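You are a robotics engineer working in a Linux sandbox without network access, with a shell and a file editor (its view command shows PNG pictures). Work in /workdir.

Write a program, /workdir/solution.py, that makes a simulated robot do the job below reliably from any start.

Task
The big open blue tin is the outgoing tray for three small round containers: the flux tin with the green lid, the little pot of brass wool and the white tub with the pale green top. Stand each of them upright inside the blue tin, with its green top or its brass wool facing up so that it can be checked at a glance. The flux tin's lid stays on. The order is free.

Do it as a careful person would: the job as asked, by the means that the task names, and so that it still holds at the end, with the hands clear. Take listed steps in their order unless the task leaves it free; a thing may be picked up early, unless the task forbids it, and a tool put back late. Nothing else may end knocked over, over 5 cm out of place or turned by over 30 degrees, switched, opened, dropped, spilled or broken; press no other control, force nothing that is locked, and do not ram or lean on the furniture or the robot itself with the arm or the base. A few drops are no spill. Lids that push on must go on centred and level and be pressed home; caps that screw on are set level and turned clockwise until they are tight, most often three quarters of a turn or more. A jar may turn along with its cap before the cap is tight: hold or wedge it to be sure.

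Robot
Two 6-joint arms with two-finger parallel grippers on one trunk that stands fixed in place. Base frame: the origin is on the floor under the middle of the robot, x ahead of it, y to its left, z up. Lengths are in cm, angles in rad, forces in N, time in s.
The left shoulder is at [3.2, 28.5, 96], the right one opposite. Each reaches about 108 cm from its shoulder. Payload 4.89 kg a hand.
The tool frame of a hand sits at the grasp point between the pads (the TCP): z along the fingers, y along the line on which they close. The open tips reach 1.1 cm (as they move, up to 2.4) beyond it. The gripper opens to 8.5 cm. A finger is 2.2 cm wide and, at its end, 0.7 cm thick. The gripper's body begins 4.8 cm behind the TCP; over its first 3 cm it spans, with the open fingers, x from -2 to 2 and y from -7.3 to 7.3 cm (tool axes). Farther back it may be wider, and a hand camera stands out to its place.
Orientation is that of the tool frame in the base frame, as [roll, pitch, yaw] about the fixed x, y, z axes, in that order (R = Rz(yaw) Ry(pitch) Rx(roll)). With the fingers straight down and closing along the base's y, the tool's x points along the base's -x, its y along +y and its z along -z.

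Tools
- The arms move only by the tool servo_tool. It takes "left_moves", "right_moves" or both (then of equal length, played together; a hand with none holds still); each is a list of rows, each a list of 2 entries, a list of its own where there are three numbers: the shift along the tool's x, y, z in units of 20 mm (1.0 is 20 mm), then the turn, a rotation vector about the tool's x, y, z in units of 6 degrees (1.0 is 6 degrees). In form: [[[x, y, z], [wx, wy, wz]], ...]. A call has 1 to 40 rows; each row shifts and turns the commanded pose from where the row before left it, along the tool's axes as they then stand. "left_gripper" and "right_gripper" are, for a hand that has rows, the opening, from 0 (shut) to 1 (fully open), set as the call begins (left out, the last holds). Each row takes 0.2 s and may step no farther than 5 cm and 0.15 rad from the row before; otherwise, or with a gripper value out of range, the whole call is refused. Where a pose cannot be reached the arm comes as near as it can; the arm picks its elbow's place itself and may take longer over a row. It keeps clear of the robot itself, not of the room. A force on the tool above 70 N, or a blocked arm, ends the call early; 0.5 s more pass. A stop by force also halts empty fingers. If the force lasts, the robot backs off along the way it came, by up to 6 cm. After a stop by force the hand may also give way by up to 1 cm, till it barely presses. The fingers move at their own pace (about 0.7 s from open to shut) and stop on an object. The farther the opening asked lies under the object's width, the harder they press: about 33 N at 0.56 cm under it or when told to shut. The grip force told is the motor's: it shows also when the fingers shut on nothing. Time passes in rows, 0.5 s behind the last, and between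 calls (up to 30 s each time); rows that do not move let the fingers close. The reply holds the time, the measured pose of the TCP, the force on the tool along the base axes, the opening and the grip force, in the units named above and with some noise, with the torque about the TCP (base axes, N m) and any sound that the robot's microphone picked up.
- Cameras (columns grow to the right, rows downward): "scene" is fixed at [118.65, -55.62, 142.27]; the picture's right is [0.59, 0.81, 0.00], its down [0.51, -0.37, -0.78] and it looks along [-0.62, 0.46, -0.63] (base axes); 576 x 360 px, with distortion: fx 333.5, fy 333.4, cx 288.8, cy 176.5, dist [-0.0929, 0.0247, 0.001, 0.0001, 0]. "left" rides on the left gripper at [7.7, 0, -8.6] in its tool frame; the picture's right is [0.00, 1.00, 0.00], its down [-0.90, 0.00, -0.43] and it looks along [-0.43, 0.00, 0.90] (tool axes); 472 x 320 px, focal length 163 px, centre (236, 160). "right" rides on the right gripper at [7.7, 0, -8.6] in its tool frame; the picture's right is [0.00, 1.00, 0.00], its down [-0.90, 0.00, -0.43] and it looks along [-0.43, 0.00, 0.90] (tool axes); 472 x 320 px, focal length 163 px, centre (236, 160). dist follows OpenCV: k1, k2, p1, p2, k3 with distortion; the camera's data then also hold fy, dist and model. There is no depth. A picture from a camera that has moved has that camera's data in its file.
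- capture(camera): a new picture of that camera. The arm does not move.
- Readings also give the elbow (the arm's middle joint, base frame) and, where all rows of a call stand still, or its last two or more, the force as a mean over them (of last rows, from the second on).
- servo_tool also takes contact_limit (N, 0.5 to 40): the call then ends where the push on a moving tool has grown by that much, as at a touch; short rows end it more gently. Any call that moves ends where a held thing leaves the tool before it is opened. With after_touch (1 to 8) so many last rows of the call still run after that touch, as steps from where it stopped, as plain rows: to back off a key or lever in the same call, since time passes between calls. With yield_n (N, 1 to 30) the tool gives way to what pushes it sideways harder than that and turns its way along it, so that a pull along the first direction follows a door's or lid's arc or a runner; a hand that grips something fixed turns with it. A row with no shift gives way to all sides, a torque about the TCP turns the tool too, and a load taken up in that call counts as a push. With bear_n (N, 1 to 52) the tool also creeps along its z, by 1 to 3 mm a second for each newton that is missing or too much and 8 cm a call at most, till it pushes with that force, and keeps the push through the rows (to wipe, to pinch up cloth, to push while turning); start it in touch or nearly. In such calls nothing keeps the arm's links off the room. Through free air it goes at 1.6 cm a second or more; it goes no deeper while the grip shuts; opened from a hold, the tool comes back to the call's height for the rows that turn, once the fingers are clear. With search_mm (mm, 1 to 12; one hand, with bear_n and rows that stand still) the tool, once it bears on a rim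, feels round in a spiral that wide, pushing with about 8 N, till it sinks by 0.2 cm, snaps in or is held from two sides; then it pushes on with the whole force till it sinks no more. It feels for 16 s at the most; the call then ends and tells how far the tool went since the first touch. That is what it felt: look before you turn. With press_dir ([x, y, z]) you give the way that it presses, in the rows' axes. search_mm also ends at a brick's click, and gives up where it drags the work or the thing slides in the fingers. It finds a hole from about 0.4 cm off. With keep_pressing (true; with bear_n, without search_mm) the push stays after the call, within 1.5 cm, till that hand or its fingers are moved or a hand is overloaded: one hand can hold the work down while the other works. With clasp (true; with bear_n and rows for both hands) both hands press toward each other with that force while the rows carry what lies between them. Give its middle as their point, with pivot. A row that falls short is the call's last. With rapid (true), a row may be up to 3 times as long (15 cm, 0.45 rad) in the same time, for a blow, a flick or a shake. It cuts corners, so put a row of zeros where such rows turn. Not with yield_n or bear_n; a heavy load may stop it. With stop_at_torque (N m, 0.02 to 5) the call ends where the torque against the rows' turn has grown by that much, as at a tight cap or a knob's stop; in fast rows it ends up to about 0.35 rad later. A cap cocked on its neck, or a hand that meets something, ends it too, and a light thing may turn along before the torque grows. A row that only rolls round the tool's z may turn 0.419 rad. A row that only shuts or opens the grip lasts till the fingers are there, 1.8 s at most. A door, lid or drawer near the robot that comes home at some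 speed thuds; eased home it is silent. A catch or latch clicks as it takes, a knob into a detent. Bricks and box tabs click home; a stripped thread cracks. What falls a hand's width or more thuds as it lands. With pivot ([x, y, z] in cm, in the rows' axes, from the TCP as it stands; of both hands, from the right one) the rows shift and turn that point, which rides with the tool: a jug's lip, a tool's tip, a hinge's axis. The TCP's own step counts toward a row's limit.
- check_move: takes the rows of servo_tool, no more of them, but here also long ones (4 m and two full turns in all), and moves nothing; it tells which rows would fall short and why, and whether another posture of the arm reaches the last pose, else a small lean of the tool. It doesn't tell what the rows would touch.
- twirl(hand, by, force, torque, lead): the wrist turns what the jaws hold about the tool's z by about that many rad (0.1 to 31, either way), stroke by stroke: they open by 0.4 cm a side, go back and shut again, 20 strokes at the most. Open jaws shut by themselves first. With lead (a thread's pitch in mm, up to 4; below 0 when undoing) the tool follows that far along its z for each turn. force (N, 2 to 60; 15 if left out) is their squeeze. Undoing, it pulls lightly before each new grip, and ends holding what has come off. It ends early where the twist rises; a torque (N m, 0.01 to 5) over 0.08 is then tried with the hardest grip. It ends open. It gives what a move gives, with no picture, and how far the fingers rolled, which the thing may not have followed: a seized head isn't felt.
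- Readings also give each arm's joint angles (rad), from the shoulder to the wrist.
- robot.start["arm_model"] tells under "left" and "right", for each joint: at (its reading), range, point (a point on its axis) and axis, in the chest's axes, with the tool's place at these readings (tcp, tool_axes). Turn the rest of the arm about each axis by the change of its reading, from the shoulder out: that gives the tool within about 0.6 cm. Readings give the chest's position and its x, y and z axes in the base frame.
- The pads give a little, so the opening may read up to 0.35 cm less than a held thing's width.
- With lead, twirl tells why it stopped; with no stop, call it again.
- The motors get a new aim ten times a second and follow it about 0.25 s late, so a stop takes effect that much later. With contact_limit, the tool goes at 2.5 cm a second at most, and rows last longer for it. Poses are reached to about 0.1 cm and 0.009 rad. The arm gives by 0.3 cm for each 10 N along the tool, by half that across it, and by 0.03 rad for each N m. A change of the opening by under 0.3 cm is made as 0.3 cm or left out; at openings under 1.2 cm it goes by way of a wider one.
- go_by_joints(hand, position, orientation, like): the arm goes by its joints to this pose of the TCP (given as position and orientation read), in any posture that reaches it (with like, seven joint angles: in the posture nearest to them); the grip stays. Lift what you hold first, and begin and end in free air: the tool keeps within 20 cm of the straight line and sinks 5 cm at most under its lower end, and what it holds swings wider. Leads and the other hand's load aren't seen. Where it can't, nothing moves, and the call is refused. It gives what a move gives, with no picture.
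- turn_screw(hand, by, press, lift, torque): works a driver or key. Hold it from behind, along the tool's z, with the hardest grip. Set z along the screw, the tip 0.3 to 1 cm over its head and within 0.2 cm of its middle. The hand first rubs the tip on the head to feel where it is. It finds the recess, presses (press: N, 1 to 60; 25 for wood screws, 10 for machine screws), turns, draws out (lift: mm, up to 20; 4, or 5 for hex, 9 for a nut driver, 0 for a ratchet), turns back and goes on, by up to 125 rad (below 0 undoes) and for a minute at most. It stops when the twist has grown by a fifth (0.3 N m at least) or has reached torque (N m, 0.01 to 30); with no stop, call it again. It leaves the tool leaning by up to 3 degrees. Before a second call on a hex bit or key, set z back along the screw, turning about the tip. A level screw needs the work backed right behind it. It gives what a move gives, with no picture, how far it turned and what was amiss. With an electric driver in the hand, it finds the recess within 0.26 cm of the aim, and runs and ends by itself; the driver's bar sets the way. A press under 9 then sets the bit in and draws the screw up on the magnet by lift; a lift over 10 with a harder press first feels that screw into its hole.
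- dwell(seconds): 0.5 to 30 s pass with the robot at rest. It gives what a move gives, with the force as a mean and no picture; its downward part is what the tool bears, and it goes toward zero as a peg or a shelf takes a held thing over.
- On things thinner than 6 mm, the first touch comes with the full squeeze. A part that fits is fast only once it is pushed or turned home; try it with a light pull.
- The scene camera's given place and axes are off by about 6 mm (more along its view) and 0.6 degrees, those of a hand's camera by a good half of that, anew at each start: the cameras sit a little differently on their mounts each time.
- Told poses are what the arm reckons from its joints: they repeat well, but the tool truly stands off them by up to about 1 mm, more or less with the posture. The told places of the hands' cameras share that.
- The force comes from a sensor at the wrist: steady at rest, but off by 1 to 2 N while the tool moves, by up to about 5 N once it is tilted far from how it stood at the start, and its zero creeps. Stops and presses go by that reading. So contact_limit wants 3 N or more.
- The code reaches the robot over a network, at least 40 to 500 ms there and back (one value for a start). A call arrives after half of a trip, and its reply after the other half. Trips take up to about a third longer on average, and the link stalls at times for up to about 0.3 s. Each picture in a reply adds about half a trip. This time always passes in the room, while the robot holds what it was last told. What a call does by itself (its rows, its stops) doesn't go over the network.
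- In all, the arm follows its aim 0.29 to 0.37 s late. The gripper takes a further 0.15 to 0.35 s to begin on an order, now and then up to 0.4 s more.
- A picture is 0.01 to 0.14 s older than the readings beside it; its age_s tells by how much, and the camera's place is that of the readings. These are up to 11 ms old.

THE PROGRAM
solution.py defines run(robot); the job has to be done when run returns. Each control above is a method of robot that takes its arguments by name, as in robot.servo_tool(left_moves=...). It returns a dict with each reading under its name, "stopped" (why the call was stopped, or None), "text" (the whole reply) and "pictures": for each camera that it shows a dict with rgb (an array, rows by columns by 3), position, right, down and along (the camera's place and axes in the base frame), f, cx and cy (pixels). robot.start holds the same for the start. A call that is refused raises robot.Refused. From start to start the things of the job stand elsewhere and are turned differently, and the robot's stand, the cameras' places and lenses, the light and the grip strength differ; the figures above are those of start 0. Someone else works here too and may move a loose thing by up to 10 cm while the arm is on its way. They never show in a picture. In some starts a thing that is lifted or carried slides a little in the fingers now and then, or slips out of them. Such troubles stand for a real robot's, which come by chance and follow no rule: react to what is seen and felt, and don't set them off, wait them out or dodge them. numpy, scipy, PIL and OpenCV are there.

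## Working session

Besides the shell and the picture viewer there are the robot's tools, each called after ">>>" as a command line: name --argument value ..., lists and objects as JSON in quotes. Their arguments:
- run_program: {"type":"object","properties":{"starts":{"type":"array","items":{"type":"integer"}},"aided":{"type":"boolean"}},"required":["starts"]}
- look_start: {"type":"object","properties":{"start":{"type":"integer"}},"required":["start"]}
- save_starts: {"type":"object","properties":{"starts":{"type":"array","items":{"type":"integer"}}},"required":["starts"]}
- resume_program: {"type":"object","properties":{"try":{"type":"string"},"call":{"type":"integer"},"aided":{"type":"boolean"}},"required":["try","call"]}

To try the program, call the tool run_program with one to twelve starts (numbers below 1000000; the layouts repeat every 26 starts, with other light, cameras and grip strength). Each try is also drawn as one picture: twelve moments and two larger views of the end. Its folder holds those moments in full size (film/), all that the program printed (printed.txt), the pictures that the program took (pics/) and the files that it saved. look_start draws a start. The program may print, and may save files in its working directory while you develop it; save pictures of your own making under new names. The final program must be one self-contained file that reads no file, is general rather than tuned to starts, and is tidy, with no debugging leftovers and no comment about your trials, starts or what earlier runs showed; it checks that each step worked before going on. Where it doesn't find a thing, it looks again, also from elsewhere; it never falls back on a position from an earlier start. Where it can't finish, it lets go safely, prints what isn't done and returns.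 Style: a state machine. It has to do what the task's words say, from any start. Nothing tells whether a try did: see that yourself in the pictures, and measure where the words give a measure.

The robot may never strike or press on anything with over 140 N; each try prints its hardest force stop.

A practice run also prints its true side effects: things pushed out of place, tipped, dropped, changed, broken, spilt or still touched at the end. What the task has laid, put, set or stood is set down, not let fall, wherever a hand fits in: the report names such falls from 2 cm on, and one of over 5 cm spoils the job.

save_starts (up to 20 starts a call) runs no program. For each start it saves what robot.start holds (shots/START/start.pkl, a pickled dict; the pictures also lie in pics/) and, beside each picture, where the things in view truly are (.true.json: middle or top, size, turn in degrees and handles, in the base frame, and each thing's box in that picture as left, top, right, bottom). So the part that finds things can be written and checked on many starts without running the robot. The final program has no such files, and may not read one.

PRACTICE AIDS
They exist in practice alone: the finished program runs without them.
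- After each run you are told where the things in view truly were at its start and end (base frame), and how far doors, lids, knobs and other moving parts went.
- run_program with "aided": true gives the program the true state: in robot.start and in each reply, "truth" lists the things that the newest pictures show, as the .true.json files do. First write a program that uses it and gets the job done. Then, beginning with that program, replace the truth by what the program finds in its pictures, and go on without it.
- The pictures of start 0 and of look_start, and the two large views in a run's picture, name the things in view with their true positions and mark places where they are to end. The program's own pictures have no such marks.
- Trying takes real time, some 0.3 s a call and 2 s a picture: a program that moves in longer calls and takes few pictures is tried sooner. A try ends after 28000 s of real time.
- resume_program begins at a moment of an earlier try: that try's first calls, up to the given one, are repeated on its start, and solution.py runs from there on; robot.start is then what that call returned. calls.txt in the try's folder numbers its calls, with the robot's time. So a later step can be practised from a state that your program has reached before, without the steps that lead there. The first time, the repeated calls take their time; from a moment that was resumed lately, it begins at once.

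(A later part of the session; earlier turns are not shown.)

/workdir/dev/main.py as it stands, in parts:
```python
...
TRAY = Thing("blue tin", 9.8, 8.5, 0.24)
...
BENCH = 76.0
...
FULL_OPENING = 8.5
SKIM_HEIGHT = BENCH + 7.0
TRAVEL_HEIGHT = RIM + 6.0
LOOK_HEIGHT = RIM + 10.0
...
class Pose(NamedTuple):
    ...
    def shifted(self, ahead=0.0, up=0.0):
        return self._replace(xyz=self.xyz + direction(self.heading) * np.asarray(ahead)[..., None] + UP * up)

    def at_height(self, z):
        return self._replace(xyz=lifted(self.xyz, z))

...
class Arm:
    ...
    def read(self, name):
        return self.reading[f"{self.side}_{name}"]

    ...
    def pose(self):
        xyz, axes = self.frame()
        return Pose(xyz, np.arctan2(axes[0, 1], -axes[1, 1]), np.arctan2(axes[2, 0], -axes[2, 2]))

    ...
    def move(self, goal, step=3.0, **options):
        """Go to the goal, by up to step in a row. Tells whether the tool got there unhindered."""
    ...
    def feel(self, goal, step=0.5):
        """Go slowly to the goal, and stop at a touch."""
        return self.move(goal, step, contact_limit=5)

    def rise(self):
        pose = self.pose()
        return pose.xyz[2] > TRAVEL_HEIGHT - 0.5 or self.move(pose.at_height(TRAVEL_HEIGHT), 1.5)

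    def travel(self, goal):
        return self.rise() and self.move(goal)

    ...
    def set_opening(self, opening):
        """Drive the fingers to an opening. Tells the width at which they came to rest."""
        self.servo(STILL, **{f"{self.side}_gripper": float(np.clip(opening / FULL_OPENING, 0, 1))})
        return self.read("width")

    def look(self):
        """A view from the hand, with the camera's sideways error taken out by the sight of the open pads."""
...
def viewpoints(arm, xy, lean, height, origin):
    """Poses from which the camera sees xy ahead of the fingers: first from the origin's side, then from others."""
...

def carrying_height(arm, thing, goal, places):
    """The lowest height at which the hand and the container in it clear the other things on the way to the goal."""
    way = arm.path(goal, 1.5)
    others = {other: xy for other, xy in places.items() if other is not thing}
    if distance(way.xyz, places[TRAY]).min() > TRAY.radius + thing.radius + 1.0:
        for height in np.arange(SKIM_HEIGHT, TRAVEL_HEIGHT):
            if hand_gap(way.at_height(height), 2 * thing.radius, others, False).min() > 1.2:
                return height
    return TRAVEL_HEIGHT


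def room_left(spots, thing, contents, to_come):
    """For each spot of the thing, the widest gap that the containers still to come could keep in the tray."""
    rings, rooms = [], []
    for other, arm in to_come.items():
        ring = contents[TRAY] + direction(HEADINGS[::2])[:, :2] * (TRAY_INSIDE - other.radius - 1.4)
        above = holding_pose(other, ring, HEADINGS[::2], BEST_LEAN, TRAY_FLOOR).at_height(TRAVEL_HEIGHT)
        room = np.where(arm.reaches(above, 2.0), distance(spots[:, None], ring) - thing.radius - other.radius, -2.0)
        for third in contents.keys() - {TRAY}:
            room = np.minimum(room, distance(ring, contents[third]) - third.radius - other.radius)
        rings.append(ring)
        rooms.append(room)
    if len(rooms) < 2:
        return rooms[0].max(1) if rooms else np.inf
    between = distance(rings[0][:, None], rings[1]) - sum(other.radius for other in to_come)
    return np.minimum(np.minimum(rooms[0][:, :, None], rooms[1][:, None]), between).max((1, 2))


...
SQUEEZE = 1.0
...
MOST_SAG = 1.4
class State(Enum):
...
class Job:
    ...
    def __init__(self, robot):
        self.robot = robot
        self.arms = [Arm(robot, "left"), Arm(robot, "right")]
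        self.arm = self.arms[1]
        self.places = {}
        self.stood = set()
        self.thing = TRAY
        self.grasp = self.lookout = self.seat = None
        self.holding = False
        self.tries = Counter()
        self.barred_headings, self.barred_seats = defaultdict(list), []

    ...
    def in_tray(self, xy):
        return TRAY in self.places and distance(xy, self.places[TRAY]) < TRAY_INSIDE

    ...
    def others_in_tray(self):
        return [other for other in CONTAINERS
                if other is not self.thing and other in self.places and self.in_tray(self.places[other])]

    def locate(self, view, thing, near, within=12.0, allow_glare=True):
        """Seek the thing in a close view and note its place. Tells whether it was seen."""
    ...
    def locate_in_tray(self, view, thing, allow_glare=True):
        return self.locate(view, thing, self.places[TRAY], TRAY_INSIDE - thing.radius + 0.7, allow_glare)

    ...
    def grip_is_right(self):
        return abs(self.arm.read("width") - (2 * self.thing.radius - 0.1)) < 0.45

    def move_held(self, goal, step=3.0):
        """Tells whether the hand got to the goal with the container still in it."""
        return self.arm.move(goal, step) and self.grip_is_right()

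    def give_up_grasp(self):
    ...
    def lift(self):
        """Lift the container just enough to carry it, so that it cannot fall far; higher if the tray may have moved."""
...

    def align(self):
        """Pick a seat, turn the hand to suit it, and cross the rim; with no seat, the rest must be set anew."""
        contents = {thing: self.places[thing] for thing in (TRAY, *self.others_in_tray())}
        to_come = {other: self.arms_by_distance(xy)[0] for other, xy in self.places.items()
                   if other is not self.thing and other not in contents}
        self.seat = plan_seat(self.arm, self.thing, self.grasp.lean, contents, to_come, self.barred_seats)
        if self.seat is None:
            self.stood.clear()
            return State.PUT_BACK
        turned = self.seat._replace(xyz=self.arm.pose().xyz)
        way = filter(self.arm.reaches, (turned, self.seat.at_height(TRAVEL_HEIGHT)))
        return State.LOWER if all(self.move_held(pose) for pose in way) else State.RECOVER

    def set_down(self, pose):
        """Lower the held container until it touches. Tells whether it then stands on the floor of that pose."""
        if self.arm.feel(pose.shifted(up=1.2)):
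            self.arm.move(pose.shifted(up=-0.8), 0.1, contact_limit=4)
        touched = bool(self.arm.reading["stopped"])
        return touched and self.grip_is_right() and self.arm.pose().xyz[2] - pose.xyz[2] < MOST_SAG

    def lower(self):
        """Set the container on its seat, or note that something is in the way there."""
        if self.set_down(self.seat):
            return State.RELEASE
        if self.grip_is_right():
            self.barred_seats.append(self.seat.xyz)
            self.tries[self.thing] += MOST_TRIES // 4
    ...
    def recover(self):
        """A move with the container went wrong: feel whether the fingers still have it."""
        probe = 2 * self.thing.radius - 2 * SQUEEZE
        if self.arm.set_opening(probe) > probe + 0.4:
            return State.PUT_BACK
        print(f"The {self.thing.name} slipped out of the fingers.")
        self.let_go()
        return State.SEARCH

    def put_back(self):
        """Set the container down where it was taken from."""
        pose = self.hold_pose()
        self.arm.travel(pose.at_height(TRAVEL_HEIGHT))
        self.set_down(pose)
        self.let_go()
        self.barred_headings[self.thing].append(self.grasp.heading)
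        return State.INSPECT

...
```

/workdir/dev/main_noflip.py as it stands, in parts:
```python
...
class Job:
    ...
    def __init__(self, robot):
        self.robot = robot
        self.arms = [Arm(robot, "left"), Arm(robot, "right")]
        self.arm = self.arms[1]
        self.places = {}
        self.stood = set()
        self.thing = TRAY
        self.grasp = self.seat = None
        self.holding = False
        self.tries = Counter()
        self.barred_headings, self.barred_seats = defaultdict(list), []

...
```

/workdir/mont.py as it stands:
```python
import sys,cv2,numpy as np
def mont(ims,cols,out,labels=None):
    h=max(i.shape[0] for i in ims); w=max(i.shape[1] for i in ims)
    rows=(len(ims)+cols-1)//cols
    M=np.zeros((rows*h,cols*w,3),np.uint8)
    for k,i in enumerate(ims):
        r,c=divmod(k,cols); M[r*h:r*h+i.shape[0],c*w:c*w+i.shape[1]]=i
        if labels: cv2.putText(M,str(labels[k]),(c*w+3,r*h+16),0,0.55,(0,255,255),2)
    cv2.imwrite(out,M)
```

```bash
cd /workdir && cat dev/spy.py dev/slips.py dev/show.py; ls runs | tail -30
```

```text
# ---- development only
import pickle as _pk
_run, _find = run, find
def run(robot):
    T=open('trace.txt','w'); log=[]; cur={'state':'', 'truth':{}}; short=[]
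    KEY={'tub of degreasing paste':'tub','brass wool tip cleaner':'pot','flux tin':'flux','flux tin lid':'flux','spares tin':'tray'}
    NM={TUB:'tub',FLUX:'flux',POT:'pot',TRAY:'tray',None:'-'}
    def P(*a): print(*a,file=T,flush=True)
    def note(rep):
        for t in rep.get('truth',[]) or []:
            if t['name'] in KEY:
                half={'tub of degreasing paste':1.25,'brass wool tip cleaner':1.2,'flux tin':0.9,'flux tin lid':1.6,'spares tin':4.25}[t['name']]
                cur['truth'][KEY[t['name']]]=(np.array(t['centre'][:2]),t['centre'][2]-half,t['tilt'])
    note(robot.start)
    class R:
        start=robot.start; Refused=robot.Refused
        def capture(s,camera):
            rep=robot.capture(camera=camera); note(rep)
            log.append(dict(cam=camera,tag=cur['state'],pic=rep['pictures'][camera],true=dict(cur['truth']),finds=[],frame=job.arm.frame(),width=job.arm.read('width')))
            P('   pic',len(log)-1,camera); return rep
        def servo_tool(s,**k):
            rep=robot.servo_tool(**k); side='left' if 'left_moves' in k else 'right'
            a=[x for x in job.arms if x.side==side][0]; a.reading=rep; p=a.pose()
            snd=[l for l in rep['text'].split('\n') if 'sound' in l or 'hear' in l]
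            P(f"   {side} n={len(k[side+'_moves'])} t={rep['time']} {p.xyz.round(2)} h{np.degrees(p.heading):.0f} l{np.degrees(p.lean):.0f} slack {a.posture(p)[0]:.1f} F {rep[side+'_force']} w {rep[side+'_width']} gf {rep[side+'_gripper_force']}",(rep['stopped'] or '')[:110],*snd)
            return rep
        def __getattr__(s,n): return getattr(robot,n)
    def spyfind(view,thing,near,within,*a,**k):
        s=_find(view,thing,near,within,*a,**k); tr=cur['truth'].get(NM[thing])
        P(f"     find {NM[thing]} within {within:.0f} score {s.score:.2f} {'ok' if s.score>=thing.sure else 'NO'} {s.xy.round(2)}",'' if tr is None else f"err {(s.xy-tr[0]).round(2)} z {tr[1]:.1f} tilt {tr[2]}")
        for l in log:
            if l['pic'] is view.picture: l['finds'].append((NM[thing],np.array(near),within,s.score,s.xy))
        return s
    globals()['find']=spyfind
    job=Job(R())
    import builtins
    globals()['print']=lambda *a,**k: None if str(a[0]).startswith('Done') and not k else builtins.print(*a,**k)
    F=globals().get('FAULT'); rng=np.random.default_rng(int(robot.start['pictures']['scene']['rgb'].sum())%10**6)
    if F:
        mode=F['mode'] if isinstance(F['mode'],str) else rng.choice(F['mode']); victim=CONTAINERS[rng.integers(3)]; fired=[]
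        builtins.print('FAULT',mode,NM[victim])
        def drop(a):
            fired.append(1); P('   DROP',mode); a.set_opening(8.5); a.set_opening(2*victim.radius-SQUEEZE)
        _move=Arm.move
        def move(a,goal,*x,**k):
            st=cur['state'].split()[0]; hit=job.thing is victim and not fired
            if hit and mode=='rim' and st=='align':
                c=job.places[TRAY]; p=a.pose(); d=p.xyz[:2]-c
                _move(a,p._replace(xyz=lifted(c+d/np.linalg.norm(d)*rng.uniform(7.8,11.5),p.xyz[2]))); drop(a)
            r=_move(a,goal,*x,**k)
            if hit and not fired and (mode,st) in (('tin','align'),('view','carry')): drop(a)
            return r
        Arm.move=move
        if mode=='noseat':
            _ps=plan_seat
            def ps(arm,thing,*a):
                if thing is victim and not fired: fired.append(1); return None
                return _ps(arm,thing,*a)
            globals()['plan_seat']=ps
        if mode=='blind':
            _g=job.guess; n=[0]
            job.guess=lambda views,thing: [] if thing is victim else _g(views,thing)
        if mode=='blindtray':
            _g=job.guess
            job.guess=lambda views,thing: [] if thing is TRAY else _g(views,thing)
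    def wrapstate(name):
        f=getattr(job,name)
        def g():
            cur['state']=f"{name} {NM[job.thing]}"; P(name.upper(),NM[job.thing])
            r=f(); short.append(name[:4])
            if name=='choose' and job.grasp: P('   grasp',NM[job.thing],job.grasp[0].side,np.degrees(job.grasp[1:3]).round(),job.grasp[3:])
            return r
        setattr(job,name,g)
    for s in State:
        if s is not State.END: wrapstate(s.name.lower())
    try: job.run()
    finally:
        _pk.dump(log,open('log.pkl','wb'))
        s=' '.join(short).replace('choo hove desc grip lift carr alig lowe rele insp','OK').replace('choo hove desc grip lift','G').replace('choo hove desc','d').replace('choo hove','h'); print(s); P(s)
import re,glob,sys,pickle,numpy as np
for f in sorted(glob.glob(sys.argv[1])):
    L=open(f).read().split('\n'); out=[]
    for i,l in enumerate(L):
        if l.startswith('LIFT'):
            th=l.split()[1]; g=L[i-3]; 
            if 'gf' not in g: continue
            t0=float(re.search(r't=([\d.]+)',g)[1]); gf=re.search(r'gf ([\d.]+)',g)[1]; w=re.search(r' w ([\d.]+)',g)[1]; lean=re.search(r' l(-?\d+)',g)[1]
            p0=np.array(re.search(r'\[(.*?)\]',g)[1].split(),float)
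            res='ok'
            for m in L[i+1:]:
                if m.startswith(('RELEASE','RECOVER')): break
                if m[:1].isupper(): st=m.split()[0]
                if 'left the' in m:
                    p=np.array(re.search(r'\[(.*?)\]',m)[1].split(),float)
                    res=f"SLIP+{float(re.search(r't=([0-9.]+)',m)[1])-t0:.1f}s up{p[2]-p0[2]:.0f} far{np.linalg.norm((p-p0)[:2]):.0f}"
            out.append(f"{th} {gf}N w{w} l{lean} {res}")
    if any('SLIP' in o for o in out) or len(sys.argv)>2: print(f[5:-10],' | '.join(out))
import sys,pickle; sys.path[:0]=['/workdir']
from mont import *
ims=[];lab=[]
for a in sys.argv[2:]:
    r,idx=a.split(':'); L=pickle.load(open(f'/workdir/runs/{r}/log.pkl','rb'))
    for i in idx.split(','):
        l=L[int(i)]; ims.append(np.ascontiguousarray(l['pic']['rgb'][...,::-1])); lab.append(f"{r[-4:]} #{i} {l['tag']} "+' '.join(f'{f[0][:2]}{f[3]:.2f}' for f in l['finds'][:2]))
mont(ims,min(len(ims),3),'/workdir/v/'+sys.argv[1]+'.png',lab)
008_start35
008_start36
009_start40
009_start41
009_start42
009_start43
009_start44
009_start45
010_start46
010_start47
010_start48
010_start49
010_start50
010_start51
010_start52
010_start53
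011_start49
011_start50
011_start52
011_start54
011_start55
011_start56
012_start48
012_start49
012_start55
012_start57
012_start58
012_start59
012_start60
012_start61
```

```bash
cd /workdir && grep -n "def lift" -A48 dev/main_008.py | sed -n 1,200p | tail -62; sed -n '/^ALIGN tub/,/^SEARCH/p' runs/012_start61/trace.txt | head -40
```

```text
87-        u, v = (c.astype(np.float32) for c in self.project(points))
88-        red, green, blue = cv2.split(cv2.remap(self.logs, u, v, cv2.INTER_LINEAR, borderValue=(np.nan,) * 3))
89-        return np.stack([green, red - green, blue - green], -1)
90-
91-    def pixel_size(self, point):
92-        return np.linalg.norm(point - self.position) / self.picture["f"]
93-
94-
95-def colour_match(thing, tones):
96-    """From 0 to 1, how well each point has the colour of a container's top or of the tray's wall."""
97-    light, red, blue = np.moveaxis(tones, -1, 0)
98-    green, warm = -(red + blue) / 2, red - blue
--
680:    def lift(self):
681-        return State.CARRY if self.arm.rise() and self.grip_is_right() else State.RECOVER
682-
683-    def carry(self):
684-        """Look into the tray from beside it, pick a seat, and bring the container above that."""
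685-        pose = next(viewpoints(self.arm, self.places[TRAY], self.grasp.lean, TRAVEL_HEIGHT + 1), None)
686-        if not (pose and self.arm.travel(pose) and self.grip_is_right()):
687-            return State.RECOVER
688-        expected, view = self.places[TRAY], self.arm.look()
689-        if not self.locate(view, TRAY, expected):
690-            return State.PUT_BACK
691-        others = [other for other in CONTAINERS if other is not self.thing and other in self.places]
692-        inside = [other for other in others if distance(self.places[other], expected) < TRAY_INSIDE]
693-        for other in inside:
694-            self.places[other] = self.places[other] + self.places[TRAY] - expected
695-            self.locate(view, other, self.places[TRAY], TRAY_INSIDE - other.radius + 0.7)
696-        contents = {thing: self.places[thing] for thing in (TRAY, *inside)}
697-        to_come = {other: self.arms_by_distance(self.places[other])[0] for other in others if other not in inside}
698-        self.seat = plan_seat(self.arm, self.thing, self.grasp.lean, contents, to_come, self.barred_seats)
699-        if self.seat is None:
700-            self.stood -= set(inside)
701-            return State.PUT_BACK
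702-        there = self.arm.move(self.seat.at_height(TRAVEL_HEIGHT))
703-        return State.LOWER if there and self.grip_is_right() else State.RECOVER
704-
705-    def set_down(self, pose):
706-        """Lower the held container until it touches. Tells whether it then stands on the floor that the pose is for."""
707-        if self.arm.feel(pose.shifted(up=1.2)):
708-            self.arm.move(pose.shifted(up=-0.8), 0.1, contact_limit=4)
709-        touched = bool(self.arm.reading["stopped"])
710-        return touched and self.grip_is_right() and self.arm.pose().xyz[2] - pose.xyz[2] < 1.7
711-
712-    def lower(self):
713-        if self.set_down(self.seat):
714-            return State.RELEASE
715-        if self.grip_is_right() and len(self.barred_seats) < MOST_TRIES:
716-            self.barred_seats.append(self.seat.xyz)
717-            return State.LIFT
718-        return State.RECOVER
719-
720-    def let_go(self):
721-        """Open the fingers just clear of the container, and draw the hand straight up."""
722-        self.arm.set_opening(loose_opening(self.thing))
723-        self.holding = False
724-        self.places[self.thing] = self.arm.pose().xyz[:2]
725-        self.arm.rise()
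726-        self.arm.set_opening(FULL_OPENING)
727-
728-    def release(self):
ALIGN tub
   right n=5 t=91.7 [ 77.79 -25.04  92.46] h155 l25 slack 6.7 F [1.1, -0.6, -1.7] w 7.88 gf 33.0 
   right n=7 t=93.8 [ 65.3  -10.54  90.61] h155 l25 slack 15.5 F [1.3, -0.8, -1.7] w 7.88 gf 32.9 
LOWER tub
   right n=22 t=98.9 [ 65.26 -10.5   80.29] h155 l25 slack 17.7 F [1.2, -0.6, 0.7] w 7.88 gf 32.4 stopped in row 22 (right hand): the force on the tool changed by as much as was asked; the commanded pose now 
RECOVER tub
   right n=2 t=100.0 [ 65.26 -10.5   80.29] h155 l25 slack 17.7 F [1.0, -0.8, 0.3] w 7.88 gf 33.9 
PUT_BACK tub
   right n=7 t=102.1 [ 65.28 -10.54  90.48] h155 l25 slack 15.4 F [1.0, -0.8, -1.8] w 7.88 gf 32.7 
   right n=15 t=105.3 [ 91.35 -36.16  90.54] h99 l25 slack 3.4 F [-0.8, -0.7, -0.3] w 6.07 gf 0.0 stopped in row 13 (right hand): the held thing left the tool; the commanded pose is now the measured one heard: thud
   right n=26 t=111.2 [ 95.73 -40.38  79.23] h90 l25 slack 2.2 F [-0.5, -0.6, 0.1] w 6.07 gf 0.0 
   right n=20 t=114.8 [ 95.74 -40.38  78.17] h90 l25 slack 2.3 F [-1.3, -0.7, 1.0] w 6.07 gf 0.1 stopped in row 15 (right hand): the force on the tool changed by as much as was asked; the commanded pose now 
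   right n=2 t=116.3 [ 95.74 -40.38  78.16] h90 l25 slack 2.3 F [-0.7, -0.6, 0.3] w 8.51 gf 0.0 
   right n=9 t=118.8 [ 95.81 -40.27  90.45] h90 l25 slack 0.5 F [-0.7, -0.5, -0.5] w 8.51 gf 0.2 
   right n=2 t=119.9 [ 95.8  -40.27  90.5 ] h90 l25 slack 0.5 F [-0.6, -0.3, -0.4] w 8.51 gf 0.0 
INSPECT tub
   right n=8 t=122.2 [ 77.81 -24.95  94.4 ] h125 l25 slack 10.6 F [0.4, -0.7, -0.4] w 8.51 gf 0.1 
   pic 17 right
     find tray within 12 score 0.61 ok [ 68.93 -12.31] err [0.03 0.09] z 76.0 tilt 0
     find pot within 7 score 0.47 ok [ 70.18 -17.33] err [-0.02 -0.03] z 76.4 tilt 0
CHOOSE tray
   grasp tub right [60. 25.] (4.0, 8.5, 76.0)
HOVER tub
   right n=9 t=125.0 [ 93.72 -43.97  90.43] h60 l25 slack 7.8 F [-1.3, 0.0, -0.3] w 8.51 gf 0.0 
   right n=2 t=126.1 [ 93.68 -43.9   90.38] h60 l25 slack 7.8 F [-1.5, -0.1, -0.4] w 8.51 gf 0.1 
   pic 18 right
     find tub within 12 score 0.79 ok [ 87.44 -31.8 ] err [ 0.24 -0.1 ] z 76.0 tilt 0
CHOOSE tub
   grasp tub right [60. 25.] (4.0, 8.5, 76.0)
HOVER tub
   right n=4 t=127.9 [ 85.4  -35.34  90.47] h60 l25 slack 16.7 F [-1.1, -0.1, -0.8] w 8.51 gf 0.0 
   right n=2 t=129.0 [ 85.4  -35.32  90.48] h60 l25 slack 16.8 F [-1.4, 0.0, -0.5] w 8.51 gf 0.1 
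   pic 19 right
     find tub within 12 score 1.03 ok [ 87.16 -31.66] err [-0.04  0.04] z 76.0 tilt 0
     find flux within 6 score 1.10 ok [ 89.76 -16.44] err [-0.04 -0.14] z 76.0 tilt 0
CHOOSE tub
   grasp tub right [60. 25.] (4.0, 8.5, 76.0)
HOVER tub
   right n=1 t=130.2 [ 85.14 -35.25  90.58] h60 l25 slack 17.0 F [-1.2, 0.3, -0.7] w 8.51 gf 0.1 
   right n=2 t=131.3 [ 85.14 -35.24  90.56] h60 l25 slack 17.0 F [-1.3, 0.5, -0.5] w 8.51 gf 0.1 
```

View /workdir/start0/pics/000_scene.png

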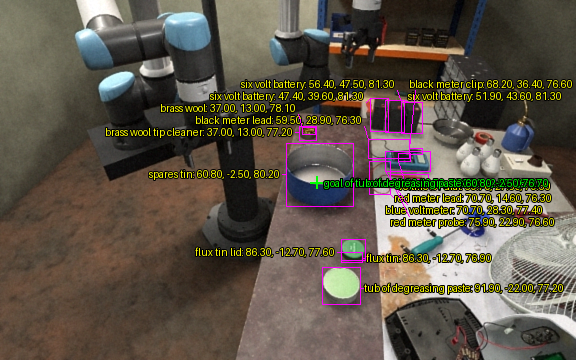

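```bash
cd /workdir && cp dev/main.py dev/main_012.py && python3 - <<'EOF'
import re
s=open('dev/main.py').read()
def rep(a,b):
    global s
    assert s.count(a)==1,(s.count(a),a)
    s=s.replace(a,b)
rep("SKIM_HEIGHT = BENCH + 7.0\n","")
i=s.index("def carrying_height"); j=s.index("def room_left"); s=s[:i]+s[j:]
rep("self.grasp = self.lookout = self.seat = None","self.grasp = self.seat = None")
i=s.index("    def lift(self):"); j=s.index("    def align(self):")
s=s[:i]+'''    def lift(self):
        """Lift the container straight up, clear of everything on the bench, and check that it came along."""
        if not (self.arm.rise() and self.grip_is_right()):
            return State.RECOVER
        return State.ALIGN if self.in_tray(self.places[self.thing]) else State.CARRY

    def carry(self):
        """Bring the container up to the tray, and see where the tray and its contents are now."""
        expected, inside = self.places[TRAY], self.others_in_tray()
        lookout = next(viewpoints(self.arm, expected, self.grasp.lean, TRAVEL_HEIGHT + 2, self.arm.pose().xyz), None)
        for up in (0.0, 4.0) if lookout else ():
            if not self.move_held(lookout.shifted(up=up)):
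                return State.RECOVER
            view = self.arm.look()
            if self.locate(view, TRAY, expected):
                for other in inside:
                    self.places[other] = self.places[other] + self.places[TRAY] - expected
                    self.locate_in_tray(view, other)
                return State.ALIGN
        return State.PUT_BACK

'''+s[j:]
rep('''    def move_held(self, goal, step=3.0):
        """Tells whether the hand got to the goal with the container still in it."""
        return self.arm.move(goal, step) and self.grip_is_right()
''','''    def move_held(self, goal):
        """Tells whether the hand got to the goal with the container still in it."""
        return self.arm.move(goal) and self.grip_is_right()

    def hand_is_empty(self):
        """Close the fingers a little more, and tell whether they met nothing."""
        probe = 2 * self.thing.radius - 2 * SQUEEZE
        return self.arm.set_opening(probe) < probe + 0.4
''')
rep('''        """Lower the held container until it touches. Tells whether it then stands on the floor of that pose."""
        if self.arm.feel(pose.shifted(up=1.2)):
            self.arm.move(pose.shifted(up=-0.8), 0.1, contact_limit=4)
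        touched = bool(self.arm.reading["stopped"])
        return touched and self.grip_is_right() and self.arm.pose().xyz[2] - pose.xyz[2] < MOST_SAG
''','''        """Lower the held container until it touches. Tells whether it then stands on the floor of that pose.

        An early touch means that it has slid in the fingers or that something is in the way: a look tells which.
        """
        if self.arm.feel(pose.shifted(up=1.2)):
            self.arm.move(pose.shifted(up=-0.8), 0.1, contact_limit=4)
        if not (self.arm.reading["stopped"] and self.grip_is_right()):
            return False
        early = self.arm.pose().xyz[2] - pose.xyz[2]
        return early < MOST_SAG or (early < self.thing.height
                                    and self.locate(self.arm.look(), self.thing, pose.xyz[:2], 3.0))
''')
rep('''        probe = 2 * self.thing.radius - 2 * SQUEEZE
        if self.arm.set_opening(probe) > probe + 0.4:
            return State.PUT_BACK
''','''        if not self.hand_is_empty():
            return State.PUT_BACK
''')
rep('''        self.arm.travel(pose.at_height(TRAVEL_HEIGHT))
        self.set_down(pose)
''','''        if not self.arm.travel(pose.at_height(TRAVEL_HEIGHT)) and self.hand_is_empty():
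            return State.RECOVER
        self.set_down(pose)
''')
open('dev/main.py','w').write(s)
EOF
cat dev/main.py dev/spy.py > solution.py && python3 -c "import solution" && awk 'length>120' dev/main.py
```

```text
(no output)
```

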